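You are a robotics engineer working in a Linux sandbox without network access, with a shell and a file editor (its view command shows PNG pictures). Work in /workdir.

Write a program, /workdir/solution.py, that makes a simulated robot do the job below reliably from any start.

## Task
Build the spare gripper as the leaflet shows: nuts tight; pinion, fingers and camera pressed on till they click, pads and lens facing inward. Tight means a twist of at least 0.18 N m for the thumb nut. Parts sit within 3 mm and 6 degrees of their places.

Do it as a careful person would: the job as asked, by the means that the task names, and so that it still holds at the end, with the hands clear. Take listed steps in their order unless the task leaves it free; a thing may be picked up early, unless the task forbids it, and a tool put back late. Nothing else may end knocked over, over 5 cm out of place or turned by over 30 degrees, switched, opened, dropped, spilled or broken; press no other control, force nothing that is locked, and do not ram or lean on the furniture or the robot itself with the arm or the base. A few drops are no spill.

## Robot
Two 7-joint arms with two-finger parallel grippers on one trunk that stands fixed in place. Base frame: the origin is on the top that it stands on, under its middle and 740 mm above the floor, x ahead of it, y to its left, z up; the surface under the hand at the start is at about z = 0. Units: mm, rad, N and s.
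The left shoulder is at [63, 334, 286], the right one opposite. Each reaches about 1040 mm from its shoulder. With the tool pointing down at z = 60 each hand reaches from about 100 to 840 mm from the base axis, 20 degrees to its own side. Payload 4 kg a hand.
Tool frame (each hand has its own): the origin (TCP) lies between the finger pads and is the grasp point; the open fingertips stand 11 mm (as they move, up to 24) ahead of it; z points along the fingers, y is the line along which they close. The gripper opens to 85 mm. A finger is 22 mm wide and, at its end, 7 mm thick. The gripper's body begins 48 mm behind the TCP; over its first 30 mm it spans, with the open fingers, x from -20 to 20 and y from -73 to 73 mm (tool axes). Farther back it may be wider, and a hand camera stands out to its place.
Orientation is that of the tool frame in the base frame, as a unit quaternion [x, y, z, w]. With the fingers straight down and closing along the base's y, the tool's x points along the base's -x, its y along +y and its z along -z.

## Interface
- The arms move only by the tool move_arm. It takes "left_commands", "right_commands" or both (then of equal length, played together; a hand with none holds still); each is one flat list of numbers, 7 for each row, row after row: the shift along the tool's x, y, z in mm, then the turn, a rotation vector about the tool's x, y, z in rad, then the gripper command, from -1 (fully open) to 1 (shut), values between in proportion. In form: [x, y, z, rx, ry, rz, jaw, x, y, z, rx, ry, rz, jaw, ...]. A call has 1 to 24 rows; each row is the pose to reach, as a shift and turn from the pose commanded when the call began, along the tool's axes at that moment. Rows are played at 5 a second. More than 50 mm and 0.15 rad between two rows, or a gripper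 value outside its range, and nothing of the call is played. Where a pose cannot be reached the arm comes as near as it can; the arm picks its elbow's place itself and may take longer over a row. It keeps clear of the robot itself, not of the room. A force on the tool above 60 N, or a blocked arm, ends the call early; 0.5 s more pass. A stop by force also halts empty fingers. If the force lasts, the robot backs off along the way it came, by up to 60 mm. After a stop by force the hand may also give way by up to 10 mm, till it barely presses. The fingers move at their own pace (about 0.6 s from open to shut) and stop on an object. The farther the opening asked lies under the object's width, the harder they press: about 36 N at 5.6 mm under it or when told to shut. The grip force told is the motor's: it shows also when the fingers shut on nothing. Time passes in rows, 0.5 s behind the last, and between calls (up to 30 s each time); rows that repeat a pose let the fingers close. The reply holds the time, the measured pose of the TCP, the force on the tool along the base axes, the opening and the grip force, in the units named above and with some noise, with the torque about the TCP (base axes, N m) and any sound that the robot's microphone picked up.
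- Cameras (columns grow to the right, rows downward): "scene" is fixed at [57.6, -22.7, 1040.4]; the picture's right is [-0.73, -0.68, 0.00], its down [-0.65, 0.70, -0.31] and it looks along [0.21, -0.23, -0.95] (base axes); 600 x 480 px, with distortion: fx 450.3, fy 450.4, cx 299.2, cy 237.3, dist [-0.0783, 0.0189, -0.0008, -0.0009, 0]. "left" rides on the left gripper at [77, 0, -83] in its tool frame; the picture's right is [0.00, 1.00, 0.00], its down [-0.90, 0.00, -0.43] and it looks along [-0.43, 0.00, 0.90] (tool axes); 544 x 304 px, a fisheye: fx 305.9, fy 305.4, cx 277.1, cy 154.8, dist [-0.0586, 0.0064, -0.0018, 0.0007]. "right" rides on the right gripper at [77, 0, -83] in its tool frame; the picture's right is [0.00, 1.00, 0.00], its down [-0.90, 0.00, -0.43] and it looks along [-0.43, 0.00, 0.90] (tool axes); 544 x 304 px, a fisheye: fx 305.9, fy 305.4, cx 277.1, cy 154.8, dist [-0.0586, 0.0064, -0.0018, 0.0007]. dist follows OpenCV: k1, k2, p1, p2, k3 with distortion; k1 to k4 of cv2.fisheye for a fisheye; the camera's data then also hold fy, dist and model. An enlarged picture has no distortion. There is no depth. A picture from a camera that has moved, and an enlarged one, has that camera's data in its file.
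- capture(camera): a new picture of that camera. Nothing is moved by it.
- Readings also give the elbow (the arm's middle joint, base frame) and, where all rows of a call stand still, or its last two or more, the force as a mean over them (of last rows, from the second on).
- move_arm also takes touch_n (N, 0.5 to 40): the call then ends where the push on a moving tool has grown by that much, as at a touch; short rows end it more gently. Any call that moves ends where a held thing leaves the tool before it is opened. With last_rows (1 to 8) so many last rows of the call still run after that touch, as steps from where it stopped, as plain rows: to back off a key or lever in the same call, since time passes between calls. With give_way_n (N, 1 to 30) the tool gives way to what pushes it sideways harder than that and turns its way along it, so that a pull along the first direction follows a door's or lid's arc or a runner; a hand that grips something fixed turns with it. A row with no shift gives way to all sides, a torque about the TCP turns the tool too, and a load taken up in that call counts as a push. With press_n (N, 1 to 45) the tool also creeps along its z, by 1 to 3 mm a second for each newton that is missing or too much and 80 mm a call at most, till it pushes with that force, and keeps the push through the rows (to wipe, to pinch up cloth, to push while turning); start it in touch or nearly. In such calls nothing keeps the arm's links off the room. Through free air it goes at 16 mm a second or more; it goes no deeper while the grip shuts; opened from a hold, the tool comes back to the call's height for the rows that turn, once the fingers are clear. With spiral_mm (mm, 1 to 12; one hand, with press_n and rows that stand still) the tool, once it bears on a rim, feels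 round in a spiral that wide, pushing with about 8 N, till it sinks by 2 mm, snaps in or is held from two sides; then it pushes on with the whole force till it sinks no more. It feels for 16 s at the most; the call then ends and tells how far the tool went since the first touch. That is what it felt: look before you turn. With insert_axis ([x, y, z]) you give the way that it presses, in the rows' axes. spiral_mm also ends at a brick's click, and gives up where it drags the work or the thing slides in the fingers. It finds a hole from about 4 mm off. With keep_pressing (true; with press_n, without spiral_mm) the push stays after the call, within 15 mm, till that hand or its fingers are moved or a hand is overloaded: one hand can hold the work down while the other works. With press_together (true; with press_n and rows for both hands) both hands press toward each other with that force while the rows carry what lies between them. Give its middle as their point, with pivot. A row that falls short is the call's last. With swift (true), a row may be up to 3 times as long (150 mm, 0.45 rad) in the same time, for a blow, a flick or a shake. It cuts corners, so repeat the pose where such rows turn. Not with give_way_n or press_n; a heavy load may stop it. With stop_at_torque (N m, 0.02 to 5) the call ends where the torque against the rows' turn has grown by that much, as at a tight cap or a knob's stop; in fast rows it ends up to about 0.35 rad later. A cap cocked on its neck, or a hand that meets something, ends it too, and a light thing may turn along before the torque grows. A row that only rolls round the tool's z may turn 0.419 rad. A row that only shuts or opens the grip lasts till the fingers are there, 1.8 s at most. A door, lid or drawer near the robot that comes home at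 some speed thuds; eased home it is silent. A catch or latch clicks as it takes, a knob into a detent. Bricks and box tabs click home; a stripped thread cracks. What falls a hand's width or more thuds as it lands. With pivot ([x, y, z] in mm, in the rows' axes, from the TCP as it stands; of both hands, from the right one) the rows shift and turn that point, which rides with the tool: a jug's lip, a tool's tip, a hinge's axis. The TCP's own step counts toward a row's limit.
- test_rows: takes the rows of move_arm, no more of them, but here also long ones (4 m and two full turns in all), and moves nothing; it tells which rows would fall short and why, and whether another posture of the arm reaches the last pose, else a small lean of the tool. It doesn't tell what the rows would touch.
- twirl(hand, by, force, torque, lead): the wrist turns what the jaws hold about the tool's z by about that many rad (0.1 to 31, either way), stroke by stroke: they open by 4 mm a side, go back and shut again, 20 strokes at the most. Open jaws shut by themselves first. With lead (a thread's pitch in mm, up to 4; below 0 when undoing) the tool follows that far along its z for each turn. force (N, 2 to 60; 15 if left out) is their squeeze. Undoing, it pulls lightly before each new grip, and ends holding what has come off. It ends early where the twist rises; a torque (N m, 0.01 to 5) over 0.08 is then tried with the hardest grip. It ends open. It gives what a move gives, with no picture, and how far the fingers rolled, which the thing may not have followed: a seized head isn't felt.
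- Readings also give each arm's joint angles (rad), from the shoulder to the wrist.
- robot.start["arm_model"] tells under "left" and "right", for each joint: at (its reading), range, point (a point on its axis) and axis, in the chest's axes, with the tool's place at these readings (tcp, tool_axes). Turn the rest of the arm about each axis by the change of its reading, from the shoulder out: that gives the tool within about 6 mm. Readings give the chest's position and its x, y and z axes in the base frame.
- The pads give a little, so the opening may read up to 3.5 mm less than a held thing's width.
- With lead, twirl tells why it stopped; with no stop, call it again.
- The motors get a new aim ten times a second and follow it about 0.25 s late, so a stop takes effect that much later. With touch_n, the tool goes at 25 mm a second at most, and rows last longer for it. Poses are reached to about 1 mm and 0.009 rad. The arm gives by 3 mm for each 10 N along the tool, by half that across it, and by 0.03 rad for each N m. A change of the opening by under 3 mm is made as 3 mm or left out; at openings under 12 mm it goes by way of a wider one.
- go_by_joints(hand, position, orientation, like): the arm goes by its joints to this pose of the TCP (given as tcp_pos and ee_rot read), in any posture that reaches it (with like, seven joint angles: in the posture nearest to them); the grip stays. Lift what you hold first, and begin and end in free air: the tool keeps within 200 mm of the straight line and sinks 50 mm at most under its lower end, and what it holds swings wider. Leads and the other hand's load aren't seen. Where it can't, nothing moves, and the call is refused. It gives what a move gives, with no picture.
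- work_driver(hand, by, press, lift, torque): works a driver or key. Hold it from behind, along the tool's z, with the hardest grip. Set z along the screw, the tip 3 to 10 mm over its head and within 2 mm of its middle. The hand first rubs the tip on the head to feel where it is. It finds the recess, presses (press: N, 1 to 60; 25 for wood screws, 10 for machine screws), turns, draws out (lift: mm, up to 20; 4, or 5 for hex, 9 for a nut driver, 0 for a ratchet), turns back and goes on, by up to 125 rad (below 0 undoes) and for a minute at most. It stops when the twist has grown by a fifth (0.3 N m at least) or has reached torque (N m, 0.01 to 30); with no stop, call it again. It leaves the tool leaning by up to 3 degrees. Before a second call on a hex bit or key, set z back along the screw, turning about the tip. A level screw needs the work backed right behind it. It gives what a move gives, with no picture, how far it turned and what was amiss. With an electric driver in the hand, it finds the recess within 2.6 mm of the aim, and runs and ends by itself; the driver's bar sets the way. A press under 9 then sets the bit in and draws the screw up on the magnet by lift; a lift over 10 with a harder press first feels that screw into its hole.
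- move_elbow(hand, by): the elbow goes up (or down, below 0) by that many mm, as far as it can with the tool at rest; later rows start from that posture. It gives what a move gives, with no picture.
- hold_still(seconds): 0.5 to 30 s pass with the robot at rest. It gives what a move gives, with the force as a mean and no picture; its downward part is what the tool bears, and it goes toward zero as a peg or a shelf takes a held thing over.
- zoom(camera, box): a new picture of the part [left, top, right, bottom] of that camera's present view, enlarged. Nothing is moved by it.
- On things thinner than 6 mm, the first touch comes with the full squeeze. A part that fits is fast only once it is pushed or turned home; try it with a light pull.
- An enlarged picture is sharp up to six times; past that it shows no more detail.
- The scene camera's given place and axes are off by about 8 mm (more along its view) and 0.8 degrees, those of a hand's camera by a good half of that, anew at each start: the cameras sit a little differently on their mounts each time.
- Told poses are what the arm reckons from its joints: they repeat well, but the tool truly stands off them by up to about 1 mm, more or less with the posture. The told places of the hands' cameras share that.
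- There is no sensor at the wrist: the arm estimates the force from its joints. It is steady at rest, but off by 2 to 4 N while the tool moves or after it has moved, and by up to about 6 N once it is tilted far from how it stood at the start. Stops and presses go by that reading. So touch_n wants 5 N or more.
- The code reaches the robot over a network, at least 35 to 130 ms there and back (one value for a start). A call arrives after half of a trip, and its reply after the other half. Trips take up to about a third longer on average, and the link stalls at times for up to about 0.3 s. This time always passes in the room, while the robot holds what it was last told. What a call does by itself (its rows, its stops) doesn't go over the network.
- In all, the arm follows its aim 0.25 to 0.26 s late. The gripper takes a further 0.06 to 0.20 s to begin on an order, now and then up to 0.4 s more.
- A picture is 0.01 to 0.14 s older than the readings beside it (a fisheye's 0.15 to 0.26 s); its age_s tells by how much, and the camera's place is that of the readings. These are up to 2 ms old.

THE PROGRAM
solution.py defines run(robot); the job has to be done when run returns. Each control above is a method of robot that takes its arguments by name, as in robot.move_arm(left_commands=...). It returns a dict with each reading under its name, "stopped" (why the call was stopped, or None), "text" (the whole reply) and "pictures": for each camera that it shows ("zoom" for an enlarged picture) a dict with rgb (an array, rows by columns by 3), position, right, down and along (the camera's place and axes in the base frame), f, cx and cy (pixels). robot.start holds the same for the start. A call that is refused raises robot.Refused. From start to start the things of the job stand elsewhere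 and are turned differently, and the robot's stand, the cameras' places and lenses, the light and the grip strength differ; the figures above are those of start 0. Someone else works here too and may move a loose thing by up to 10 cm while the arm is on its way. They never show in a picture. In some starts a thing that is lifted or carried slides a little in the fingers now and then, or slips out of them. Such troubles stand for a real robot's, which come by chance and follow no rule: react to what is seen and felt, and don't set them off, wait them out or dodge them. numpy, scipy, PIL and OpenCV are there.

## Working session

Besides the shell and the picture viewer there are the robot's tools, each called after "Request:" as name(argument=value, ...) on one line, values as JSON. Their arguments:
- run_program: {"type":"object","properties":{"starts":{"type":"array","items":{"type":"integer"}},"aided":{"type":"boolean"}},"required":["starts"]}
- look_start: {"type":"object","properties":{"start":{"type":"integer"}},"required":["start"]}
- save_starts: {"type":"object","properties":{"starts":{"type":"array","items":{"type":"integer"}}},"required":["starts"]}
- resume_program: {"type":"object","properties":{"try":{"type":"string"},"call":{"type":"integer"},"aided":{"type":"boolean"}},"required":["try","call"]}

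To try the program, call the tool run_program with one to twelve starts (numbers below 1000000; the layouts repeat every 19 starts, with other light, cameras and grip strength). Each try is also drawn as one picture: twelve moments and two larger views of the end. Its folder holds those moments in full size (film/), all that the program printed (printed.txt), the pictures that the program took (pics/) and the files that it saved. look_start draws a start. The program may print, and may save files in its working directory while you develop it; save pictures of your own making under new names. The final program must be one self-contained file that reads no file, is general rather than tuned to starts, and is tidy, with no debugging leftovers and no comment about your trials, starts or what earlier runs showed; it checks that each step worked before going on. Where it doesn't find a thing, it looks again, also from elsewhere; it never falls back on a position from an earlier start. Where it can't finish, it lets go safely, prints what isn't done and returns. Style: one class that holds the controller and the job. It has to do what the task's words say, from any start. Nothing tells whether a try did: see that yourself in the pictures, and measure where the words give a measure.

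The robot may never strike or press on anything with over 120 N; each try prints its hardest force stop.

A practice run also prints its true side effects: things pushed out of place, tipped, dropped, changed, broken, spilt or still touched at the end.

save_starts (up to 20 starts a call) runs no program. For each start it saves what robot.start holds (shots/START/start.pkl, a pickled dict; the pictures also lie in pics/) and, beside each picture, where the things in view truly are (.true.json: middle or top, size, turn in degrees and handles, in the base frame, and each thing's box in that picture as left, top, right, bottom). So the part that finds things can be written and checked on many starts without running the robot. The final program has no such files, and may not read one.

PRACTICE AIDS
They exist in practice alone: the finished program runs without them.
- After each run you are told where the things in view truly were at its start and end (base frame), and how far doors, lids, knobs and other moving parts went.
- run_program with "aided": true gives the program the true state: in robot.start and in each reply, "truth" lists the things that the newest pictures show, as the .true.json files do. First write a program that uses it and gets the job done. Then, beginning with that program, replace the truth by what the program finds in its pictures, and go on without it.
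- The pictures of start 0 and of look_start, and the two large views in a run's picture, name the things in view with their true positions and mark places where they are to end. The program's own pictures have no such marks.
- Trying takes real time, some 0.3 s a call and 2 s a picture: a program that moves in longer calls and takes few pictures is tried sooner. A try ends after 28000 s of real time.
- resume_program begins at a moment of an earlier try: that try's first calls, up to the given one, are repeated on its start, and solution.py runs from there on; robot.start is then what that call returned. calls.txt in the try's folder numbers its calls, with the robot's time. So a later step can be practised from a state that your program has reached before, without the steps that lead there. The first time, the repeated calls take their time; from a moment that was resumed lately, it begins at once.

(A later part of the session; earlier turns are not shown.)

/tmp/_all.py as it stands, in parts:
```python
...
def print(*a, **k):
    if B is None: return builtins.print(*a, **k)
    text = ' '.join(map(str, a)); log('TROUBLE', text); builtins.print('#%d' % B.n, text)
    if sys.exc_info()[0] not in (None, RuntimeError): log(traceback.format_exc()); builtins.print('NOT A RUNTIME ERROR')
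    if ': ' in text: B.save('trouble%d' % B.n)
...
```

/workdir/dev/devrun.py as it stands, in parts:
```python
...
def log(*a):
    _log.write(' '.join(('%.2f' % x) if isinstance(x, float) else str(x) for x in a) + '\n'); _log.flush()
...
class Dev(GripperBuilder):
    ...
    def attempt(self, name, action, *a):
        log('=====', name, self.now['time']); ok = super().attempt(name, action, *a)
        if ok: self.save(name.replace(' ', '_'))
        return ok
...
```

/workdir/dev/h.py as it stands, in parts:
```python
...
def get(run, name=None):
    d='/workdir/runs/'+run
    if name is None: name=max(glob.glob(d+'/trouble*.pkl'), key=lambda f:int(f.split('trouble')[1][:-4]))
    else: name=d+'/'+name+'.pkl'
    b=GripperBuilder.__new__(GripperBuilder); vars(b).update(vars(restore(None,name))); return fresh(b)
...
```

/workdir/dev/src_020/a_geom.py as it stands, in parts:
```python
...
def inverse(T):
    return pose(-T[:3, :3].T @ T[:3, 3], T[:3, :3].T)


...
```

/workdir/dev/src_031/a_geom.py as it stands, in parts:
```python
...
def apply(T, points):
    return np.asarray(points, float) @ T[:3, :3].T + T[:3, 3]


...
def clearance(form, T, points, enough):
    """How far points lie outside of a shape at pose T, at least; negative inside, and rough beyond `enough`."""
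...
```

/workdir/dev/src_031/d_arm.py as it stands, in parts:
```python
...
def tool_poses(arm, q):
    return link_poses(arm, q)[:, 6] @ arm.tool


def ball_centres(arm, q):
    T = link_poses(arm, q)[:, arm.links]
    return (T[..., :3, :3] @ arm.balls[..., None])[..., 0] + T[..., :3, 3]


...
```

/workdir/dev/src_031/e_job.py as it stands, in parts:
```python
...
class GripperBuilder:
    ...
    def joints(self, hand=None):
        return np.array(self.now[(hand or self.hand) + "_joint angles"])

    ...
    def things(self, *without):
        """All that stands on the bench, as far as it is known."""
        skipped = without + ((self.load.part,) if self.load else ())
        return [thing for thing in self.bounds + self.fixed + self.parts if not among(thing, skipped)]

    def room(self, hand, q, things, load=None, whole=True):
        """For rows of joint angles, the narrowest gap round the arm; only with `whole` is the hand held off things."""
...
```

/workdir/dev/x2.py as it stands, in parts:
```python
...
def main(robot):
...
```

```bash
cd /workdir; cat > /tmp/t1.py <<'E'
exec(open('/workdir/dev/h.py').read())
b=get('031_start107','trouble40')
arm=b.arms['left']
q=b.joints('left')[None]
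print(q)
c=ball_centres(arm,q)[0]
Hi=inverse(b.site)
for k in range(len(c)):
    gs=[(clearance(t.form,t.T,c[None,k:k+1],300)[0,0]-arm.radii[k], i) for i,t in enumerate(b.things()+b.stand)]
    g=min(gs)
    t=(b.things()+b.stand)[g[1]]
    print(k,arm.links[k],np.round(c[k]),np.round(apply(Hi,c[k])),round(g[0]),g[1],np.round(t.form.low),np.round(t.form.high))
print(len(b.things()))
print(b.now['left_elbow'])
print(json.load(open('/workdir/start0/pics/000_scene.json')))
print(b.site)
E
python /tmp/t1.py; sed -n 1,60p runs/031_start107/calls.txt | cut -c1-260 | sed -n 35,46p; ls runs/031_start107/pics | head
```

```text
[[ 0.38 -0.74 -1.37  1.07 -0.01  1.4  -0.62]]
0 2 [-30. 378. 397.] [-300.  442.  397.] 12 13 [-64. -64.   0.] [ 64.  64. 340.]
1 2 [-73. 396. 449.] [-344.  459.  449.] 40 0 [-1200.   550.     0.] [ 760.  750. 1500.]
2 2 [-117.  413.  500.] [-388.  476.  501.] 22 0 [-1200.   550.     0.] [ 760.  750. 1500.]
3 2 [-158.  429.  548.] [-428.  492.  549.] 6 0 [-1200.   550.     0.] [ 760.  750. 1500.]
4 3 [-204.  446.  593.] [-474.  509.  593.] -23 0 [-1200.   550.     0.] [ 760.  750. 1500.]
5 4 [-243.  397.  621.] [-513.  459.  622.] 40 0 [-1200.   550.     0.] [ 760.  750. 1500.]
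6 4 [-275.  349.  652.] [-546.  412.  652.] 87 0 [-1200.   550.     0.] [ 760.  750. 1500.]
7 4 [-307.  302.  683.] [-578.  365.  683.] 135 0 [-1200.   550.     0.] [ 760.  750. 1500.]
8 4 [-337.  258.  711.] [-608.  321.  711.] 178 0 [-1200.   550.     0.] [ 760.  750. 1500.]
9 5 [-365.  218.  737.] [-635.  281.  737.] 207 11 [-238.  -20.  100.] [ 20.  20. 980.]
10 6 [-346.  174.  709.] [-616.  237.  709.] 175 11 [-238.  -20.  100.] [ 20.  20. 980.]
11 6 [-332.  143.  689.] [-603.  206.  689.] 156 11 [-238.  -20.  100.] [ 20.  20. 980.]
12 6 [-315.  103.  664.] [-585.  166.  664.] 134 11 [-238.  -20.  100.] [ 20.  20. 980.]
13 6 [-299.   68.  641.] [-570.  131.  642.] 114 11 [-238.  -20.  100.] [ 20.  20. 980.]
14 6 [-284.   32.  619.] [-554.   95.  619.] 92 11 [-238.  -20.  100.] [ 20.  20. 980.]
15 6 [-291.   75.  594.] [-561.  138.  594.] 134 11 [-238.  -20.  100.] [ 20.  20. 980.]
16 6 [-294.    7.  698.] [-564.   70.  698.] 88 11 [-238.  -20.  100.] [ 20.  20. 980.]
17 6 [-256.  -32.  578.] [-526.   31.  578.] 97 11 [-238.  -20.  100.] [ 20.  20. 980.]
18 6 [-335.   54.  700.] [-605.  117.  701.] 137 11 [-238.  -20.  100.] [ 20.  20. 980.]
19 6 [-326.   17.  608.] [-596.   80.  608.] 139 11 [-238.  -20.  100.] [ 20.  20. 980.]
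20 6 [-318.  -11.  590.] [-588.   52.  590.] 137 11 [-238.  -20.  100.] [ 20.  20. 980.]
21 6 [-302.  -37.  574.] [-572.   26.  574.] 143 11 [-238.  -20.  100.] [ 20.  20. 980.]
22 6 [-276.  -38.  574.] [-546.   25.  574.] 119 11 [-238.  -20.  100.] [ 20.  20. 980.]
23 6 [-288.   68.  711.] [-558.  130.  711.] 97 11 [-238.  -20.  100.] [ 20.  20. 980.]
24 6 [-240.   42.  627.] [-510.  105.  627.] 66 11 [-238.  -20.  100.] [ 20.  20. 980.]
25 6 [-224.   17.  611.] [-494.   79.  611.] 50 11 [-238.  -20.  100.] [ 20.  20. 980.]
26 6 [-216.  -11.  593.] [-486.   51.  593.] 52 11 [-238.  -20.  100.] [ 20.  20. 980.]
27 6 [-235.  -26.  583.] [-505.   37.  583.] 75 11 [-238.  -20.  100.] [ 20.  20. 980.]
10
[-202.9, 447.0, 593.1]
{'position': [57.6, -22.7, 1040.4], 'right': [-0.732, -0.6813, 0.0], 'down': [-0.6477, 0.6959, -0.3101], 'along': [0.2113, -0.227, -0.9507], 'f': 450.3, 'cx': 299.2, 'cy': 237.3, 'fy': 450.4, 'dist': [-0.0783, 0.0189, -0.0008, -0.0009, 0], 'model': 'radial', 'age_s': 0.092}
[[  1.     0.     0.   269.84]
 [ -0.     1.     0.   -63.72]
 [ -0.    -0.     1.    -0.27]
 [  0.     0.     0.     1.  ]]
35 51.0 s hold_still
36 51.1 s zoom
37 62.3 s go_by_joints
38 70.1 s go_by_joints
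39 75.8 s go_by_joints
40 78.0 s go_by_joints
41 79.1 s hold_still
42 79.9 s move_arm
43 81.1 s move_arm
44 82.3 s move_arm
45 86.4 s go_by_joints
46 88.7 s go_by_joints
000_left.json
000_left.png
000_right.json
000_right.png
000_scene.json
000_scene.png
003_zoom.json
003_zoom.png
006_zoom.json
006_zoom.png
```

```bash
cd /workdir; cat dev/devrun.py | head -120; cat dev/x1.py; cat > /tmp/t1.py <<'E'
exec(open('/workdir/dev/h.py').read())
b=get('031_start107','trouble40')
arm=b.arms['left']
Hi=inverse(b.site)
P=[[2.4,-0.02,-0.2,1.52,0,1.65,0.01],[0.73,-0.22,-1.31,1.65,-0.64,1.42,-0.37],[-0.1,-0.53,-1.74,0.64,-0.9,1.92,-2.82],[0.3,-0.84,-1.5,0.83,-0.46,1.23,-1.12],[0.223,-1.015,-0.797,1.136,-0.525,1.554,-0.057],[0.141,-1.187,-0.097,1.438,-0.589,1.875,1.01]]
b.rest={}
for a,c in zip(P,P[1:]):
    q=np.linspace(a,c,9)
    print(np.round(b.room('left',q,b.things())), np.round(apply(Hi,ball_centres(arm,q)[:,4])[:,1]))
print(arm.limits)
print(np.round(apply(Hi,tool_poses(arm,np.array(P))[:,:3,3])))
E
python /tmp/t1.py
```

```text
import time, pickle, os, traceback
np.set_printoptions(precision=2, suppress=True, linewidth=220)
_log = open('log.txt', 'w')
def log(*a):
    _log.write(' '.join(('%.2f' % x) if isinstance(x, float) else str(x) for x in a) + '\n'); _log.flush()
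NAMES = {'servo motor':'motor','brass pinion':'pinion','toothed rack':'rack','slotted cover':'cover','thumb nut':'nut','gripper finger':'finger','camera bracket':'bracket','wrist camera':'camera'}
def tw(T): 
    s = twist_of(T); return np.r_[s[:3], np.degrees(s[3:])]
def slim(view): return {k: v for k, v in vars(view).items() if k not in ('image', 'blinds', 'mask')}
def draw(view, items, name, blinds=()):
    pickle.dump(dict(slim(view), fit=items[0][1] if items else None), open(name + '.v', 'wb'))
    im = (255 * (view.rgb / 255.) ** .7).astype('uint8')
    for form, T in items:
        m = outline(form, T, view, blinds, spacing=4)
        if not len(m.points): continue
        f = find_edges(view, m, T, 4); miss, tr = match(f, np.zeros(len(m.points)), 2.0)
        for p, t in zip(f.pixels, tr):
            q = np.round(p).astype(int); im[q[1], q[0]:q[0] + 2] = (0, 255, 0) if t > .35 else (255, 0, 0)
    cv2.imwrite(name + '.jpg', im[..., ::-1])
SKIP = ('time:', 'left_', 'right_', 'chest ', 'left joints allow', 'right joints allow')
import builtins, sys
B = None
def print(*a, **k):
    if B is None: return builtins.print(*a, **k)
    text = ' '.join(map(str, a)); log('TROUBLE', text); builtins.print('#%d' % B.n, text)
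    if sys.exc_info()[0] not in (None, RuntimeError): log(traceback.format_exc()); builtins.print('NOT A RUNTIME ERROR')
    if ': ' in text: B.save('trouble%d' % B.n)
class Dev(GripperBuilder):
    n = 0; pic = 0; quiet = False; last = None
    def H(self, P): return apply(inverse(self.housing.T), P) if self.housing else P
    def vs_truth(self, kind, T):
        ts = [t for t in self.now.get('truth') or [] if NAMES.get(t['name']) == kind.name]; c = apply(T, kind.form.middle)
        if not ts: return ''
        t = min(ts, key=lambda t: np.linalg.norm(t['centre'] - c)); return 'TRUE %s tilt %s' % ((t['centre'] - c).round(1), t['tilt'])
    def call(self, control, **a):
        self.n += 1
        try: r = super().call(control, **a)
        except RuntimeError as e: log('  #%d' % self.n, e); raise
        h = a.get('hand', self.hand)
        if r.get('truth') and self.housing:
            for t in r['truth']:
                if t['name'] == 'gripper housing': self.true_housing = t
        extra = ' | '.join(l for l in r['text'].split('\n') if l.strip() and not l.startswith(SKIP))
        opts = {k: v for k, v in a.items() if not k.endswith('commands') and k not in ('hand', 'position', 'orientation', 'like', 'camera', 'box', 'insert_axis', 'pivot')}
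        if control not in ('zoom', 'capture'):
            Tl = self.tool(h)
            log('  #%d' % self.n, self.now['time'], control[:5], h[0], opts or '', self.H(Tl[:3, 3]), 'lean %.0f' % lean(Tl), 'F', self.now[h + '_force'], 'M', self.now[h + '_wrist_torque'], 'w', self.now[h + '_width'], 'g', self.now[h + '_gripper_force'], np.round(self.joints(h), 2) if control in ('go_by_joints',) else '', extra.replace('the force on the tool changed by as much as was asked; the commanded pose now lies on the row\'s line, as far along as the tool got', 'TOUCH')[:400])
        if r.get('stopped') and 'as much as was asked' not in r['stopped'] and 'stop_at_torque' not in a: log('STOPPED', self.n, control, r['stopped'][:150])
        return r
    def allblinds(self, thing): return self.blinds(thing) + ([(self.load.part.form, self.tool() @ inverse(self.load.grip))] if self.load else [])
    def refine(self, thing, T0, views, slack, schedule):
        fit = super().refine(thing, T0, views, slack, schedule)
        nm = thing.kind.name if hasattr(thing, 'kind') else 'housing'; self.last = views
        if not self.quiet or nm == 'housing':
            self.pic += 1; log('fit', self.pic, nm, 'share', fit.share, 'len %.0f' % fit.length, 'change', tw(inverse(T0) @ fit.T))
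            for i, v in enumerate(views): draw(v, [(thing.kind.look if hasattr(thing, 'kind') else thing.form, fit.T)], 'f%03d_%d_%s' % (self.pic, i, nm), self.allblinds(thing))
        return fit
    def identify(self, kinds, views, near, spread, without=()):
        t = time.process_time(); F = super().identify(kinds, views, near, spread, without); self.pic += 1
        log('ident', self.pic, self.H(near).round(), [k.name for k in kinds], *['%s %.2f/%.0f' % (f.kind.name, f.share, merit(f)) for f in F[:3]], self.vs_truth(F[0].kind, F[0].T) if F else '', 'cpu', time.process_time() - t)
        for i, v in enumerate(views): draw(v, [(f.kind.look, f.T) for f in F[:1]], 'f%03d_%d_ident' % (self.pic, i), self.blinds(*without))
        return F
    def spot_parts(self, view):
        self.pic += 1; n = self.pic; r = super().spot_parts(view); draw(view, [(p.kind.look, p.T) for p in self.parts], 'f%03d_wide' % n)
        log('survey', n, len(self.parts), 'parts'); return r
    def locate(self, kind):
        p = super().locate(kind); log('LOCATED', p.kind.name, self.H(apply(p.T, p.form.middle)), 'tilt %.0f' % angle(p.T[:3, 2], Z), self.vs_truth(p.kind, p.T)); return p
    def calibrate(self, hand):
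        global B; B = self
        super().calibrate(hand); log('calib', tw(inverse(CAMERA_PLACE) @ self.mount[hand]))
    def route(self, hand, goal):
        self.goal_q = goal; t = time.process_time(); r = super().route(hand, goal)
        if time.process_time() - t > 3: log('route', len(r), 'cpu', time.process_time() - t)
        return r
    def swing(self, hand, goal, T=None):
        try: super().swing(hand, goal, T)
        except RuntimeError: log('SWING', hand, self.joints(hand).tolist(), goal.round(3).tolist(), self.joints(OTHER[hand]).tolist()); raise
    def plan(self, part, target):
        t = time.process_time(); p = super().plan(part, target)
        if not p: self.save('noplan%d' % self.n); return p
        log('plan', p.cost, p.take.hand, 'leans', lean(p.take.T), lean(p.put.T), 'w', p.grip.width, 'gc', p.grip.cost, 'hov %.0f' % gap(p.take.T, p.take.hover)[0], 'to', self.H(p.target[:3, 3]), 'cpu', time.process_time() - t); return p
    def plan_strokes(self, *a):
        t = time.process_time(); r = super().plan_strokes(*a); log('strokes', r[0].hand, lean(r[0].T), r[1], 'cpu', time.process_time() - t); return r
    def check(self, part, step):
        self.quiet = True
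        try: off = super().check(part, step)
        finally: self.quiet = False
        self.pic += 1; V = self.last; log('CHECK', self.pic, step.name, off, 'tilt %.1f' % angle(part.T[:3, 2], Z), 'share', fit_pose(part.kind.look, part.T, V, [.1] * 6, (.5,), self.blinds(part)).share, 'clicked', self.clicked, self.vs_truth(part.kind, part.T))
        for i, v in enumerate(V): draw(v, [(part.kind.look, part.T)], 'f%03d_%d_check' % (self.pic, i), self.blinds(part))
        return off
    def withdraw(self):
        if self.now.get('truth') and self.housing and not getattr(self, 'told', 0):
            self.told = 1; nominal = {}; out = []
            th = getattr(self, 'true_housing', None); Hs = self.site.copy()
            if th: Hs[:2, 3] = (np.array(th['centre']) - Hs[:3, :3] @ HOUSING.middle)[:2]
            for st in STEPS:
                nominal[st.name] = (nominal[st.on] if st.on else Hs) @ st.seat
                c = apply(nominal[st.name], st.kind.form.middle)
                ts = [t for t in self.now['truth'] if NAMES.get(t['name']) == st.kind.name]
                if ts:
                    t = min(ts, key=lambda t: np.linalg.norm(t['centre'] - c)); out.append('%s %s/%s' % (st.name.replace('first ', '1').replace('second ', '2'), ((t['centre'] - c) @ Hs[:3, :3]).round(1), t['tilt']))
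            log('FINAL', *out)
        super().withdraw()
    def lower(self, goal, entry):
        self.goal = goal; super().lower(goal, entry); self.left()
    def press(self, *a, **k): super().press(*a, **k); self.left()
    def left(b): log('left', b.H(b.tool()[:3, 3]) - b.H(b.goal[:3, 3]))
    def shoot(self, *a):
        self.last_view = super().shoot(*a); return self.last_view
    def measure_load(self):
        g = self.load.grip; ok = super().measure_load(); view = self.last_view; self.pic += 1; part = self.load.part
        T = view.tool @ inverse(self.load.grip); c = shift(z=tip(view.width) - 8)
        log('load', self.pic, ok, 'share', fit_pose(part.kind.look, T, [view], [.02] * 6, (.2,)).share, tw(inverse(c) @ inverse(self.load.grip) @ g @ c), self.vs_truth(part.kind, T))
        draw(view, [(part.kind.look, T)], 'f%03d_load_%s' % (self.pic, part.kind.name))
        return ok
    def attempt(self, name, action, *a):
        log('=====', name, self.now['time']); ok = super().attempt(name, action, *a)
        if ok: self.save(name.replace(' ', '_'))
        return ok
def main(robot): Dev(robot).build()
[80. 80. 67. 53. 40. 28. 21. 18. 21.] [396. 407. 420. 434. 448. 459. 466. 469. 466.]
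[21. 19. 20. 25. 33. 45. 59. 62. 65.] [466. 468. 467. 462. 453. 441. 425. 406. 384.]
[ 65.  80.  80.  68.  54.  39.  23.   6. -12.] [384. 394. 405. 418. 432. 447. 463. 480. 497.]
[-12. -10.  -8.  -6.  -4.  -2.   1.   3.  -1.] [497. 496. 494. 492. 489. 487. 485. 482. 479.]
[ -1. -15. -15.  -1.  16.  22.  25.  29.  32.] [479. 476. 473. 470. 467. 463. 460. 456. 453.]
[[-3.05  3.05]
 [-2.2   2.2 ]
 [-3.05  3.05]
 [ 0.03  2.53]
 [-3.05  3.05]
 [-2.04  2.04]
 [-3.05  3.05]]
[[-469.  240.  419.]
 [-553.  206.  408.]
 [-673.  132.  557.]
 [-784.   66.  546.]
 [-473.   49.  588.]
 [-340.  221.  580.]]
```

```bash
cd /workdir; cat dev/x1.py dev/x4.py dev/build.py; sed -n 330,514p src/e_job.py
```

```text
def main(robot): Dev(robot).build()
def main(robot):
    b = restore(robot, '/workdir/runs/027_start57/trouble713.pkl')
    b.now.update(robot.start)
    b.attempt('second finger', b.do, STEPS[8])
    log([(t['name'], b.H(t['centre'])) for t in b.now['truth'] if 'finger' in t['name']])
import sys,glob
s=''.join(open(f).read().rstrip('\n')+('\n\n' if 'e_job' in f or 'ef_' in f  else '\n\n\n') for f in sorted(glob.glob('/workdir/src/*.py')))
for f in sys.argv[1:]: s+='\n'+open('/workdir/dev/'+f).read()
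open('/workdir/solution.py','w').write(s.rstrip('\n')+'\n'); compile(s,'solution.py','exec')
    def calibrate(self, hand):
        """Finds the camera's true place on the hand; where that is in doubt, also against another background."""
        self.hand = hand
        mount, share = fit_mount(self.sight_pads())
        for _ in range(2):
            if share < FAIR_SHARE:
                self.glide(shift(z=25) @ self.aim[hand] @ turn(Z, -50 * np.sign(self.joints()[6])))
                mount, share = max((mount, share), fit_mount(self.sight_pads()), key=lambda fit: fit[1])
        self.mount[hand] = mount

    def go_look(self, points, distance, earlier=(), without=()):
        """Takes a hand to where its camera has a free view of points, from another side than the earlier views."""
        target, things, choices = points.mean(0), self.things(), []
        blinds = self.blinds(*without)
        for yaw, (pitch, roll) in itertools.product(range(0, 360, 30), LOOKS):
            R = turn(Z, yaw) @ turn(Y, pitch) @ turn(X, roll) @ OVER
            for far in (distance, 1.5 * distance):
                T = shift(*target) @ R @ shift(*-apply(CAMERA_PLACE, [0, -0.04 * far, far]))
                eye = T @ CAMERA_PLACE
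                alike = max([1 - angle(eye[:3, 2], target - view.T[:3, 3]) / 50 for view in earlier] + [0])
                choices.append((12 * alike + 2 * (far > distance) + abs(angle(eye[:3, 2], -Z) - 30) / 25, T))
        best = Record(cost=np.inf)
        for cost, T in sorted(choices, key=lambda choice: choice[0]):
            if cost > best.cost:
                break
            cost += 12 * hidden(Record(T=T @ CAMERA_PLACE), points, blinds).mean()
            for hand in [self.hand] if self.load else HANDS:
                q = postures(self.arms[hand], T)
                q = q[cost + self.effort(hand, q) < best.cost]
                q = q[self.room(hand, q, things, self.load) > MARGIN + 6] if len(q) else q
                if len(q):
                    costs = cost + self.effort(hand, q)
                    best = Record(cost=costs.min(), hand=hand, q=q[costs.argmin()], T=T)
        if best.cost == np.inf:
            raise RuntimeError("no place to look from")
        self.travel(best.hand, best.q, best.T)

    def blinds(self, *without):
        """The shapes and poses of all that may hide something from a camera."""
        return [(thing.form, thing.T) for thing in self.things(*without, *self.bounds) + self.stand]

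    # ------------------------------------------------------------ planning a grip

    def hand_room(self, T, width, things):
        """The narrowest gap round the hand at a pose; the robot keeps some way off itself."""
        hand = hand_shape(round(width))
        return min(apart(hand, T, things), apart(hand, T, self.stand, 9) - 3)

    def access(self, hand, T, width, spread, things, load=None, slants=(0,)):
        """How a hand comes to a tool pose, from above or else aslant; None if it can't.

        The way leads from a pose to hover at, with the arm's postures there and their costs, over two nearer ones.
        """
        arm, up = self.arms[hand], upward(T)
        aloft = all(apart(hand_shape(round(opening)), T, self.floors, 1) > 0.3 for opening in {width, width + spread})
        low = postures(arm, T) if aloft else []
        if not len(low) or self.hand_room(T, width + spread, things) < 0.5:
            return None
        low, over = low[self.room(hand, low, things, whole=False) > 8], shift(*LIFT * up) @ T
        least = min(self.hand_room(T, width, things), self.hand_room(T, width + spread, things) + 0.5,
                    self.hand_room(over, width + spread, things) + 0.5)
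        shunned = sum(4 * (h == hand) * max(1 - np.dot(gap(T, P), (1 / 60, 1 / 40)), 0) for h, P in self.failed)
        cramped = None
        for slant in slants:
            out, narrowest, before, costs = apply(turn(T[:3, 1], slant), up), least, low, strain(arm, low)
            for distance in (35, 55, 80, 110, 145, 185, 225) if not slant or out @ T[:3, 2] < -0.6 else ():
                hover = shift(*distance * out) @ over
                narrowest = min(narrowest, self.hand_room(hover, width + spread, things) + 0.5)
                q = postures(arm, hover)
                if narrowest < 1 or not len(q) or not len(before):
                    break
                if load and apart(load.part.form, hover @ inverse(load.grip), self.stand + things * bool(slant)) < 2:
                    break
                change = np.abs(q[:, None] - before).max(2)
                costs = np.where(change < 0.7, costs + change, np.inf).min(1)
                room = np.where(costs < np.inf, self.room(hand, q, things, load), -np.inf)
                good = room > (MARGIN + 2 if room.max() > MARGIN + 2 else 5)
                if good.any():
                    total = (costs + strain(arm, q))[good] / 2 + 0.3 * max(4 - narrowest, 0) + shunned + abs(slant) / 60
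                    total += np.maximum(MARGIN + 2 - room[good], 0) / 4
                    way = Record(hand=hand, T=T, over=over, near=shift(*35 * out) @ over, hover=hover, q=q[good],
                                 costs=total, cost=total.min())
                    if room.max() > MARGIN + 2:
                        return way
                    cramped = cramped if cramped and cramped.cost < way.cost else way
                going = (costs < np.inf) & (self.room(hand, q, things, whole=False) > 8)
                before, costs = q[going], costs[going]
        return cramped

    def ways(self, hand, part, grip, place, taking, weight):
        """All ways for a hand that takes or puts a part at a pose, one for each like turn of the part."""
        found, things, load = [], self.things(part), Record(part=part, grip=grip.T)
        spread, slants = (TAKE_SPREAD, (0, 35, -35)) if taking else (SPREAD, (0,))
        for same in part.kind.alike:
            T = place @ same @ grip.T
            way = lean(T) < MOST_LEAN and self.access(hand, T, grip.width, spread, things, load, slants)
            if way:
                found.append(Record(**vars(way), same=same, total=way.cost + lean_cost(T, weight)))
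        return found

    def transfer(self, part, source, target, weight, known, limit=np.inf):
        """The cheapest way under a limit for one hand to take a part from one pose to another, or None."""
        def ends(hand, number, place, taking, weight):
            key = (hand, number, place.tobytes(), taking)
            if key not in known:
                known[key] = self.ways(hand, part, choices[number], place, taking, weight)
            return known[key]

        def least_leans(place):
            ups = (place @ np.array(part.kind.alike))[:, 2, :3]
            return np.degrees(np.arccos(np.clip(-ups @ np.array([g.T[:3, 2] for g in choices]).T, -1, 1))).min(0)

        choices, best = grips(part.kind.name), None
        leans = np.array([least_leans(source), least_leans(target)])
        bounds = [g.cost for g in choices] + [TAKE_WEIGHT, weight] @ (leans * (1 + leans / 50))
        for number in np.argsort(bounds):
            if bounds[number] + 0.9 > limit:
                break
            for hand in HANDS if leans[:, number].max() < MOST_LEAN else ():
                takes = ends(hand, number, source, True, TAKE_WEIGHT)
                for take, put in itertools.product(takes, ends(hand, number, target, False, weight) if takes else ()):
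                    turned = angle(take.T[:3, 0], put.T[:3, 0]) / 150
                    cost = choices[number].cost + take.total + put.total + turned + 0.7 * (hand != self.hand)
                    if cost < limit:
                        limit, best = cost, Record(cost=cost, grip=choices[number], take=take, put=put, target=target)
        return best

    def free_spots(self, part):
        """Level places with room to set a part down, spread over the work area, the handiest first."""
        x, y = np.mgrid[-320:400:20, -240:220:20].reshape(2, -1)
        on_mat = inset(MAT, x, y)
        spots = apply(self.housing.T, np.c_[x, y, np.where(on_mat > 0, MAT_TOP, 0)])
        room = np.min([clearance(thing.form, thing.T, spots + 7 * Z, 150) - part.form.radius
                       for thing in self.things(part) + self.stand], 0)
        reach = np.array([np.linalg.norm(spots - arm.shoulder * [1, 1, 0], axis=1) for arm in self.arms.values()])
        cost = np.abs(reach - 430).min(0) / 100 + np.hypot(x, y) / 200 - np.minimum(room, 70) / 25
        cost += sum(3 * (np.linalg.norm(spots - T[:3, 3], axis=1) < 70) for _, T in self.failed)
        chosen = []
        for k in np.argsort(cost):
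            if room[k] > 25 and abs(on_mat[k]) > part.form.radius + 4:
                if all(np.linalg.norm(spots[k] - other) > 110 for other in chosen):
                    chosen.append(spots[k])
        return chosen[:6]

    def places(self, part, spots, rest):
        """Poses in which a part may rest on these spots, lined up with the housing."""
        period = part.kind.period if abs(rest[2, 2]) > 0.99 else 360
        return [shift(*spot) @ turn(Z, heading(self.site) + yaw) @ rest
                for spot in spots for yaw in np.arange(0, period, 45)]

    def plan(self, part, target):
        """How to take a part next: straight to its target, or to a spot where it can be gripped better; or None."""
        known, weight, spots = {}, PUT_WEIGHTS.get(part.kind.name, PUT_WEIGHT), self.free_spots(part)
        best = self.transfer(part, part.T, target, weight, known)
        limit, spare = best.cost - REGRIP_COST - 3 * part.regrips if best else np.inf, None
        if limit < 5:
            return best
        for rest, drop in itertools.product(rests(part.kind.name), (0, 4)):
            gain = upright(part.kind, rest) - upright(part.kind, part.T)
            if gain <= -0.5 or gain >= 0.5 and drop:
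                continue
            for place in self.places(part, spots, rest):
                first = self.transfer(part, part.T, shift(z=drop) @ place, TAKE_WEIGHT, known, limit - 1)
                second = first and self.transfer(part, place, target, weight, known, limit - first.cost)
                if second:
                    best, limit = first, first.cost + second.cost - 0.3
                elif gain > 0.5 or part.regrips < 2:
                    spare = spare or first
            if best:
                return best
        return spare

    def hover(self, way, opening=None):
        """Goes to where a way down begins, sets the jaws, and makes sure that the arm can follow it."""
        self.failed.append((way.hand, way.T))
        q = way.q[(way.costs + self.effort(way.hand, way.q) - strain(self.arms[way.hand], way.q)).argmin()]
        self.travel(way.hand, q, way.hover)
        self.way = way
        if opening is not None:
            self.set_jaws(opening)
        if not self.reachable(self.line([way.over, way.T], 25)):
            raise RuntimeError("the arm cannot follow the way down")

    def reachable(self, poses):
        return not any("fall short" in key for key in self.call("test_rows", **self.rows(poses)))
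```

```bash
cd /workdir; cat src/ef_look.py; sed -n 300,392p src/f_work.py
```

```text
    # ------------------------------------------------------------ finding the bench and the parts

    def settle(self):
        self.call("hold_still", seconds=0.5)

    def refine(self, thing, T, views, slack, schedule):
        """A thing's pose as pictures show it, with the share of its edges that they bear out."""
        blinds = self.blinds(thing)
        if self.load:
            blinds.append((self.load.part.form, self.tool() @ inverse(self.load.grip)))
        return fit_pose(thing.kind.look if hasattr(thing, "kind") else thing.form, T, views, slack, schedule, blinds)

    def flipped(self, part, T, views):
        """Fits of a part in the poses that may be mistaken for this one."""
        return [self.refine(part, T @ flip, views, [4, 4, 4, 6, 6, 6], (2, 1, 0.7, 0.4)) for flip in part.kind.flips]

    def inspect(self, points, distance, without, views=(), count=2):
        """Adds pictures of some points, each from another side."""
        views = list(views)
        for _ in range(count):
            self.go_look(points, distance, views, without)
            self.settle()
            views.append(self.shoot(points, 25))
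        return views

    def lay_out(self, frame, keep_out, doubt=0.0):
        """Takes the bench to stand round a pose of the housing, with a space that the arms keep out of."""
        self.housing, self.site = Record(form=HOUSING, T=frame), frame
        self.floors = [Record(form=form, T=frame) for form in FLOORS]
        self.bounds = [Record(form=form, T=frame @ shift(-doubt, -doubt)) for form in WALLS]
        self.bounds.append(Record(form=shape([(keep_out, "unknown")]), T=frame))
        self.fixed = [self.housing] + [Record(form=form, T=frame) for form in FITTINGS + [RAILS]]

    def find_kit(self):
        """Finds the housing and the leaflet, at first from high above all that stands on the bench."""
        views = [make_view(picture) for picture in self.robot.start["pictures"].values()]
        close, everywhere = [], box(-1200, 600, -400, 600, 0, 265)
        for _ in range(5):
            self.lay_out(find_bench(views + close), everywhere, 45)
            self.choose_rests()
            self.go_look(apply(self.site, HOUSING.corners), 430, close, (self.housing,))
            self.settle()
            close.append(self.shoot())
            fit = find_housing(close[-1], self.site, self.blinds(self.housing))
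            if fit.share > 0.68:
                break
        else:
            raise RuntimeError("the housing was not found")
        self.lay_out(fit.T, box(-360, 380, 210, 560, 0, 270))
        views = []
        for _ in range(3):
            self.go_look(apply(self.site, slab(-150, 150, 250, 330, 0)), 430, views)
            self.settle()
            views.append(self.shoot())
            leaflet = find_leaflet(close + views, self.site)
            if leaflet.share > 0.62 and leaflet.length > 900:
                self.bounds.pop()
                self.fixed.append(Record(form=ROUND_LEAFLET, T=leaflet.T))
                break
        views = self.inspect(apply(self.site, HOUSING.corners), 300, (self.housing,))
        fit = self.refine(self.housing, self.site, views, [3, 3, 2, 0.1, 0.1, 2], (4, 3, 2, 1, 0.6))
        self.site = self.housing.T = fit.T
        self.choose_rests()

    def lay_flat(self, view, without=()):
        """Masks all known things in a picture and takes the table's tone from the rest; gives its top view."""
        limbs = [(LIMB, shift(*centre)) for hand, q in view.joints.items()
                 for centre in ball_centres(self.arms[hand], q[None])[0, :7 if hand == view.hand else None]]
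        blinds = [(form, T) for form, T in self.blinds(*without) if form is not RAILS]
        view.mask, view.table = shadow_mask(view, view.blinds + limbs + blinds), self.table[view.hand]
        eye, ray = view.T[:3, 3], view.T[:3, :3] @ np.r_[(view.size / 2 - view.centre) / view.f, 1]
        centre, half = apply(inverse(self.site), eye - ray * eye[2] / ray[2]), min(eye[2] * 300 / view.f[0], 320)
        view.table = self.table[view.hand] = table_tone(top_view(view, self.site, centre, half, 4), view.table)
        return top_view(view, self.site, centre, half, 2)

    def identify(self, kinds, views, near, spread, without=()):
        """Fits of these kinds of part to what pictures show about a point, the likeliest first."""
        fits = []
        for view in views:
            self.lay_flat(view, without)
        for kind in kinds:
            for floor in kind.floors:
                found = recognise(kind, views, self.site, np.r_[near[:2], floor], spread, self.blinds(*without))
                fits += [Record(**vars(fit), kind=kind) for fit in found]
        return sorted(fits, key=merit, reverse=True)

    def loose(self, kind):
        return [part for part in self.parts if part.kind is kind and not among(part, self.placed.values())]

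    def lacking(self, kinds):
        """Whether fewer parts of one of these kinds are known than the leaflet needs."""
        return any(sum(part.kind is kind for part in self.parts) < sum(step.kind is kind for step in STEPS)
                   for kind in kinds)

    def forget(self, part):
        self.parts = [other for other in self.parts if other is not part]
        self.lost_at = apply(part.T, part.form.middle)

    def spot_parts(self, view):
        """Adds the parts that a wide picture shows and that aren't known yet; gives the points that it has shown."""
        tried = []
        while True:
            top = self.lay_flat(view)
            patches = [patch for patch in blobs(top, 2) if self.lacking(patch.kinds)
                       and all(np.linalg.norm(patch.points.mean(0) - centre) > 12 for centre in tried)]
            if not patches:
                return top.points[ndimage.minimum_filter(within(view, project(view, top.points)), 15) & top.known]
            patch = max(patches, key=lambda patch: len(patch.points))
            tried.append(patch.points.mean(0))
            close = self.shoot(patch.points, 20)
            near = tried[-1] + (view.T[:3, 3] - tried[-1]) * 12 / view.T[2, 3]
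            spread = 15 + np.linalg.norm(patch.points - tried[-1], axis=1).max() / 2
            fits = self.identify(patch.kinds, [close], near, spread)
            if fits and fits[0].share > FAIR_SHARE + 0.06:
                part = Record(kind=fits[0].kind, form=fits[0].kind.form, T=fits[0].T, regrips=0, tries=0)
                if not any(other.kind is part.kind and clash(part, other) for other in self.parts):
                    self.parts.append(part)

    def survey(self, kinds, near):
        """Looks over the bench, beginning near a point, till all parts of these kinds are known."""
        x, y = np.mgrid[-440:480:20, -320:380:20].reshape(2, -1)
        cells = apply(self.site, np.c_[x, y, np.full(len(x), 8)])
        cells = cells[np.min([clearance(thing.form, thing.T, cells, 20) for thing in self.fixed + self.stand], 0) > 10]
        around = np.linalg.norm(cells[:, None] - cells, axis=2) < 150
        looks, views = np.zeros(len(cells)), []
        while self.lacking(kinds) and len(views) < 20:
            patch = around[(around @ (np.exp(-np.linalg.norm(cells - near, axis=1) / 200) * 0.08 ** looks)).argmax()]
            earlier = [view for view in views if within(view, project(view, cells[patch])).mean() > 0.6]
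            self.go_look(cells[patch], 380, earlier)
            self.settle()
            views.append(self.shoot())
            seen = cKDTree(self.spot_parts(views[-1])).query(cells)[0] < 8
            looks += np.maximum(seen, 0.4 * patch)

    def locate(self, kind):
        """A loose part of a kind, measured from two sides, or from more where its pose is in doubt."""
        for _ in range(4):
            self.survey([kind], self.lost_at)
            if not self.loose(kind):
                self.parts = list(self.placed.values())
                break
            part = min(self.loose(kind), key=lambda part: part.tries)
            views, points = [], apply(part.T, part.form.corners)
            for count in (2, 1):
                views = self.inspect(points, 190 + part.form.radius, (part,), views, count)
                fits = self.identify([part.kind], views, points.mean(0), 25, (part,))
                fits.append(self.refine(part, part.T, views, [4, 4, 4, 6, 6, 6], (4, 3, 2, 1, 0.7, 0.4)))
                fits += self.flipped(part, max(fits, key=merit).T, views)
                best, *others = distinct(part.kind, sorted(fits, key=merit, reverse=True), 20, 2)
                doubt = any(merit(fit) > 0.9 * merit(best) for fit in others)
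                if best.share < 0.55 or best.share > FAIR_SHARE + 0.04 and not doubt:
                    break
            if best.share > FAIR_SHARE:
                part.T = best.T
                self.parts = [other for other in self.parts
                              if other is part or among(other, self.placed.values()) or not clash(part, other)]
                return part
            self.forget(part)
        raise RuntimeError(f"no {kind.name} was found")
        """Carries out a step of the leaflet, or goes on with it if its part already stands on its seat."""
        off = self.check(self.begun, step) if self.begun else None
        if off is None:
            self.begun = None
            self.begun, off = self.fit_part(step), np.zeros(3)
        part = self.begun
        if step.thread:
            self.tighten(part, step)
        elif step.button and not self.clicked or off[2] > LOOSE:
            self.push(part, step)
        off = self.check(part, step)
        for _ in range(3):
            if off is not None and part.kind.slides and abs(off[0]) > 2 and off[2] < LOOSE:
                self.slide(part, -off[0])
                off = self.check(part, step)
        if off is None or np.abs(off).max() > LOOSE or step.button and not self.clicked:
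            self.misfits += 1
            if self.misfits % 2 == 0 and not (self.clicked or step.thread):
                self.begun = None
            raise RuntimeError(f"the {step.name} does not sit in its place")
        place = self.place_of(step)
        part.T = place @ shift(*off[:2]) @ turn(Z, heading(inverse(place) @ part.T))
        self.placed[step.name], self.begun, self.misfits = part, None, 0

    def back_off(self):
        """After a mishap: lifts the hand clear, and sets down what it still holds."""
        self.settle()
        self.aim[self.hand] = self.tool()
        if self.load and not self.holding():
            self.forget(self.load.part)
            self.load, self.lost_at = None, self.tool()[:3, 3] * [1, 1, 0]
        if not self.load:
            self.set_jaws(max(self.width() + SPREAD, 25))
        if self.way and self.height_over(self.way.hover) < -10:
            self.glide([shift(*LIFT * upward(self.tool())) @ self.tool(), self.way.hover], 10)
        for _ in range(4):
            if self.room(self.hand, self.joints()[None], self.things(), self.load)[0] < MARGIN:
                self.glide(shift(*25 * upward(self.tool())) @ self.aim[self.hand], 10)
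        if self.load:
            self.put_aside()

    def put_aside(self):
        """Sets the part in the jaws down on a free spot: so that it rests, or else as it hangs from the hand."""
        part, grip = self.load.part, Record(T=self.load.grip, width=self.load.width)
        hanging, spots = OVER @ inverse(grip.T), self.free_spots(part)
        hanging = shift(z=max(-apply(hanging, part.form.corners)[:, 2].min(), tip(grip.width) + 1)) @ hanging
        for rest in [shift(z=drop) @ rest for rest in rests(part.kind.name) for drop in (0, 2)] + [hanging]:
            found = [(way.total + self.effort(self.hand, way.q).min(), way, T) for T in self.places(part, spots, rest)
                     for way in self.ways(self.hand, part, grip, T, False, TAKE_WEIGHT)]
            if found:
                return self.set_down(*min(found, key=lambda choice: choice[0])[1:])
        raise RuntimeError(f"no place to set the {part.kind.name} down")

    def get_ready(self):
        """Measures both cameras, and finds the kit and its parts."""
        if not self.rest:
            for hand in HANDS:
                self.calibrate(hand)
        if not self.parts:
            self.find_kit()
        self.lost_at = self.site[:3, 3]
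        self.survey(KINDS.values(), self.lost_at)

    def withdraw(self):
        for hand, q in self.rest.items():
            self.travel(hand, q)

    def attempt(self, name, action, *arguments):
        """Runs an action, anew after each mishap; tells whether it worked."""
        self.failed, self.shunned = [], []
        for _ in range(ATTEMPTS):
            try:
                if self.troubled:
                    self.back_off()
                self.troubled = True
                action(*arguments)
                self.troubled = False
                return True
            except (RuntimeError, ValueError) as trouble:
                print(f"{name}: {trouble}")
        return False

    def build(self):
        """Does the whole job, and takes the hands clear."""
        if self.attempt("getting ready", self.get_ready):
            all(self.attempt(step.name, self.do, step) for step in STEPS)
        self.attempt("clearing the hands", self.withdraw)
        left = [step.name for step in STEPS if step.name not in self.placed]
        print("Not done: " + ", ".join(left) if left else "The gripper is built.")


def run(robot):
    GripperBuilder(robot).build()
```

```bash
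cd /workdir; python - <<'E'
s=open('dev/devrun.py').read()
s=s.replace("""        if r.get('stopped') and 'as much""","""        if control == 'go_by_joints':
            d = np.abs(self.joints(h) - a['like']).max(); log('DEV %.3f' % d, np.round(a['like'], 2) if d > .1 else '', 'room %.0f %.0f' % tuple(self.room(h, np.array([a['like'], self.joints(h)]), self.things())) if d > .1 else '')
        if r.get('stopped') and 'as much""")
open('dev/devrun.py','w').write(s)
open('dev/x2.py','w').write("""def main(robot):
    b = Dev(robot); b.attempt('getting ready', b.get_ready); b.attempt('clear', b.withdraw)
""")
E
sed -n 120,160p dev/devrun.py; python dev/build.py devrun.py x2.py
```

```text
        log('=====', name, self.now['time']); ok = super().attempt(name, action, *a)
        if ok: self.save(name.replace(' ', '_'))
        return ok
    def save(self, name):
        d = {k: v for k, v in vars(self).items() if k not in ('robot', 'now', 'last', 'last_view')}
        d['now'] = {k: v for k, v in self.now.items() if k not in ('pictures', 'truth')}
        pickle.dump(d, open(name + '.pkl', 'wb')); log('SAVED', name, 'call', self.n)
def restore(robot, path):
    global B
    b = Dev.__new__(Dev); B = b if robot else None; vars(b).update(pickle.load(open(path, 'rb'))); b.robot = robot
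    for p in b.parts: p.kind = KINDS[p.kind.name]; p.form = p.kind.form
    for t in b.fixed:
        if np.array_equal(t.form.corners, RAILS.corners): t.form = RAILS
    return b

def run(robot):
    t0 = time.time()
    try: main(robot)
    except Exception: log(traceback.format_exc()); print(traceback.format_exc()[-600:])
    log('real', time.time() - t0, time.process_time())
```

Request:
run_program(starts=[107], aided=true)

```text
start 107: the program ran to its end; ended at 166 s after 92 calls; force stops 0; side effects: none; picture: runs/032_start107/film.png
truly, at the start (base frame, mm): servo motor middle [399.0, 107.0, 23.0], turned -62.0 degrees; toothed rack middle [124.0, -3.0, 22.0], turned 73.0 degrees; toothed rack middle [223.0, -283.0, 16.0], turned 30.0 degrees; slotted cover middle [460.0, 37.0, 21.0], turned 0.0 degrees; camera bracket middle [510.0, -43.0, 47.0], turned 0.0 degrees; thumb nut middle [23.0, 186.0, 8.0], turned 140.0 degrees; gripper finger middle [601.0, -103.0, 10.0], turned 4.0 degrees; thumb nut middle [20.0, -125.0, 14.0], turned 27.0 degrees; gripper finger middle [325.0, -257.0, 10.0], turned -3.0 degrees; brass pinion middle [-51.0, -106.0, 8.0], turned 35.0 degrees; wrist camera middle [408.0, -249.0, 15.0], turned -168.0 degrees; gripper leaflet middle [406.0, 262.0, 133.0], turned -4.0 degrees; gripper housing middle [270.0, -50.0, 47.0], turned 0.0 degrees
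truly, at the end (base frame, mm): servo motor middle [399.0, 107.0, 23.0], turned -62.0 degrees; toothed rack middle [124.0, -3.0, 22.0], turned 73.0 degrees; toothed rack middle [223.0, -283.0, 16.0], turned 30.0 degrees; slotted cover middle [460.0, 37.0, 21.0], turned 0.0 degrees; camera bracket middle [510.0, -43.0, 47.0], turned 0.0 degrees; thumb nut middle [23.0, 186.0, 8.0], turned 140.0 degrees; gripper finger middle [601.0, -103.0, 10.0], turned 4.0 degrees; thumb nut middle [20.0, -125.0, 14.0], turned 27.0 degrees; gripper finger middle [325.0, -257.0, 10.0], turned -3.0 degrees; brass pinion middle [-51.0, -106.0, 8.0], turned 35.0 degrees; wrist camera middle [408.0, -249.0, 15.0], turned -168.0 degrees; gripper leaflet middle [406.0, 262.0, 133.0], turned -4.0 degrees
#43 getting ready: the left arm was stopped on its way: stopped (left hand): the arm was blocked (forearm on something outside); the commanded pose is now the measured one
```

```bash
cd /workdir; grep -v "move_\|hold_\|ident\|survey" runs/032_start107/log.txt | sed 's/F \[.*g [0-9.]* //' | cut -c1-220 | head -90
```

```text
===== getting ready 0.00
calib [  1.49   0.96 -11.47  -0.35   0.3    0.16]
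calib [-0.21  3.16 -4.2   0.23  0.52  0.55]
  #21 24.20 go_by l  [-114.29  162.27  450.9 ] lean 27 [ 1.93 -0.1   0.26  1.6   0.46  1.85  0.52] 
DEV 0.169 [ 2.1  -0.11  0.41  1.6   0.47  1.86  0.49] room 29 28
  #22 26.20 go_by l  [-303.74  205.15  390.5 ] lean 20 [ 2.16 -0.09 -0.08  1.74  0.17  1.8   0.84] 
DEV 0.009  
  #23 29.40 go_by l  [-490.22  218.93  420.  ] lean 0 [ 2.25 -0.02 -0.35  1.52 -0.    1.65  0.02] 
DEV 0.364 [ 2.61 -0.03  0.    1.53 -0.    1.64  0.  ] room 60 58
  #24 34.30 go_by r  [  41.37 -188.77  375.9 ] lean 34 [ 0.39 -0.38  0.49  2.06 -0.39  1.2  -1.2 ] 
DEV 0.021  
  #25 36.40 go_by r  [ -29.39 -142.92  348.5 ] lean 29 [ 0.32 -0.6  -0.    2.22 -0.23  1.06 -0.73] 
DEV 0.022  
  #28 40.20 go_by l  [-469.36  244.81  420.14] lean 0 [ 2.25 -0.02 -0.35  1.52 -0.    1.65  0.02] 
DEV 0.364 [ 2.61 -0.03  0.    1.53 -0.    1.64  0.  ] room 80 77
  #29 42.90 go_by r  [ 42.99 143.15 288.24] lean 30 [ 0.88  0.13 -0.03  1.92 -0.28  0.61 -0.67] 
DEV 0.028  
  #32 45.90 go_by l  [-469.36  244.81  420.14] lean 0 [ 2.25 -0.02 -0.35  1.52 -0.    1.65  0.02] 
DEV 0.364 [ 2.61 -0.03  0.    1.53 -0.    1.64  0.  ] room 80 77
  #33 48.60 go_by r  [ 35.65 -13.32 253.73] lean 0 [ 0.83  0.17  0.04  1.86 -0.01  1.12 -1.32] 
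DEV 0.040  
  #36 51.30 go_by l  [-469.36  244.81  420.14] lean 0 [ 2.25 -0.02 -0.35  1.52 -0.    1.65  0.02] 
DEV 0.364 [ 2.61 -0.03  0.    1.53 -0.    1.64  0.  ] room 80 77
  #37 54.00 go_by r  [-73.59  62.65 235.14] lean 29 [ 1.56  0.26 -0.04  1.95  0.56  1.14 -0.9 ] 
DEV 0.045  
fit 1 housing share 0.82 len 5345 change [-0.44 -0.59 -0.03 -0.01  0.01 -0.25]
route 4 cpu 5.62
  #40 66.60 go_by l  [-537.94  215.33  619.48] lean 21 [ 0.44 -0.2  -1.83  0.75 -0.18  1.96  0.61] 
DEV 0.083  
  #41 72.40 go_by l  [-784.57   69.11  543.67] lean 58 [ 0.31 -0.86 -1.46  0.84 -0.49  1.24 -1.12] 
DEV 1.286 [ 0.   -1.22 -0.3   0.85 -1.78  1.8  -0.87] room 37 -16
  #42 74.90 go_by l  [-471.25   35.4   575.45] lean 60 [ 0.37 -0.69 -1.42  1.13  0.14  1.44 -0.52] 
DEV 0.679 [ 0.18 -1.02 -0.82  1.14 -0.54  1.55 -0.05] room 3 -16
  #43 76.00 go_by l  [-467.56   43.81  576.65] lean 60 [ 0.4  -0.69 -1.4   1.14  0.15  1.46 -0.51] the left forearm leant on something, up to 25 N | stops so far: 1 | stopped (left hand): the arm was blocked (forearm on 
DEV 1.520 [ 0.06 -1.19 -0.18  1.44 -0.59  1.87  1.01] room 42 -21
STOPPED 43 go_by_joints stopped (left hand): the arm was blocked (forearm on something outside); the commanded pose is now the measured one
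SWING left [0.396, -0.689, -1.403, 1.141, 0.147, 1.456, -0.506] [0.056, -1.187, -0.182, 1.437, -0.589, 1.873, 1.014] [1.564, 0.264, -0.045, 1.946, 0.565, 1.138, -0.901]
SWING left [0.396, -0.689, -1.403, 1.141, 0.147, 1.456, -0.506] [0.056, -1.187, -0.182, 1.437, -0.589, 1.873, 1.014] [1.564, 0.264, -0.045, 1.946, 0.565, 1.138, -0.901]
TROUBLE getting ready: the left arm was stopped on its way: stopped (left hand): the arm was blocked (forearm on something outside); the commanded pose is now the measured one
SAVED trouble43 call 43
  #50 86.50 go_by r  [ 124.14 -268.84  386.1 ] lean 24 [ 1.   -0.07  0.58  1.75  0.47  1.44 -0.7 ] stops so far: 1
DEV 0.016  
  #51 89.00 go_by r  [-118.25 -565.3   420.1 ] lean 0 [ 0.4  -0.4   1.17  1.56  0.37  1.74 -0.51] stops so far: 1
DEV 0.003  
  #52 93.00 go_by l  [-663.19   -7.94  579.6 ] lean 41 [ 0.05 -0.37 -1.97  0.93 -0.33  1.32 -0.2 ] stops so far: 1
DEV 0.021  
  #53 95.30 go_by l  [-785.86  169.88  617.7 ] lean 63 [ 0.17 -0.07 -2.34  1.35 -0.69  0.81 -0.05] stops so far: 1
DEV 0.101 [ 0.08 -0.06 -2.44  1.36 -0.67  0.8  -0.06] room 45 43
  #54 100.60 go_by l  [-294.32  177.43  544.4 ] lean 25 [ 0.14  0.62 -2.77  1.48  0.54  1.86 -1.64] stops so far: 1
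DEV 0.066  
  #55 108.30 go_by l  [  3.82 -85.11 373.3 ] lean 0 [ 1.12  0.53 -0.03  0.94  0.01  1.68  0.42] stops so far: 1
DEV 0.031  
  #58 116.20 go_by l  [-42.26 142.47 288.23] lean 30 [ 1.05  0.39 -0.02  1.56  0.1   1.7   2.09] stops so far: 1
DEV 0.024  
  #61 121.60 go_by l  [ 91.18  -3.34 235.  ] lean 29 [ 0.65  0.7  -0.02  1.21 -0.41  1.54  1.02] stops so far: 1
DEV 0.019  
  #64 126.40 go_by l  [-41.66   6.97 253.72] lean 0 [ 1.14  0.32 -0.03  1.65  0.02  1.17  1.97] stops so far: 1
DEV 0.028  
fit 2 housing share 0.88 len 4705 change [-0.17  0.57 -0.42 -0.03 -0.02  0.13]
  #67 130.30 go_by l  [ -62.95 -148.1   274.17] lean 0 [ 1.28  0.64 -0.05  1.06  0.03  1.45  2.34] stops so far: 1
DEV 0.052  
  #76 143.00 go_by l  [-48.31  64.05 252.39] lean 30 [ 0.83  0.48 -0.04  1.54 -0.29  1.54  1.34] stops so far: 1
DEV 0.042  
  #81 149.50 go_by l  [-322.06  -95.74  275.34] lean 0 [ 1.81  0.48  0.02  1.33 -0.01  1.33  1.88] stops so far: 1
DEV 0.024  
  #86 155.30 go_by l  [-43.66  25.99 196.37] lean 27 [1.16 0.68 0.01 1.36 0.02 1.58 1.55] stops so far: 1
DEV 0.049  
  #87 159.20 go_by l  [281.8   67.13 275.13] lean 0 [ 0.59  0.72  0.01  0.91 -0.    1.52  0.47] stops so far: 1
DEV 0.007  
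SAVED getting_ready call 90
===== clear 160.30
FINAL motor [128.7 169.7 -23.8]/0 pinion [-320.9  -44.3  -58.4]/16 1rack [-146.2   67.4  -55.6]/0 2rack [-146.1   50.9  -55.6]/0 cover [189.8  99.8 -53.2]/0 1nut [-324.   -63.1  -70.6]/0 2nut [-175.8  -63.1  -70.6]/0 1fi
  #91 165.20 go_by l  [ 88.28 393.33 420.93] lean 0 [ 0.07 -0.04  0.07  1.53  0.    1.64 -0.  ] stops so far: 1
DEV 0.070  
  #92 166.00 go_by r  [-130.92 -556.93  420.05] lean 0 [ 0.4  -0.4   1.17  1.56  0.37  1.74 -0.51] stops so far: 1
DEV 0.003  
SAVED clear call 92
real 115.30 30.47
```

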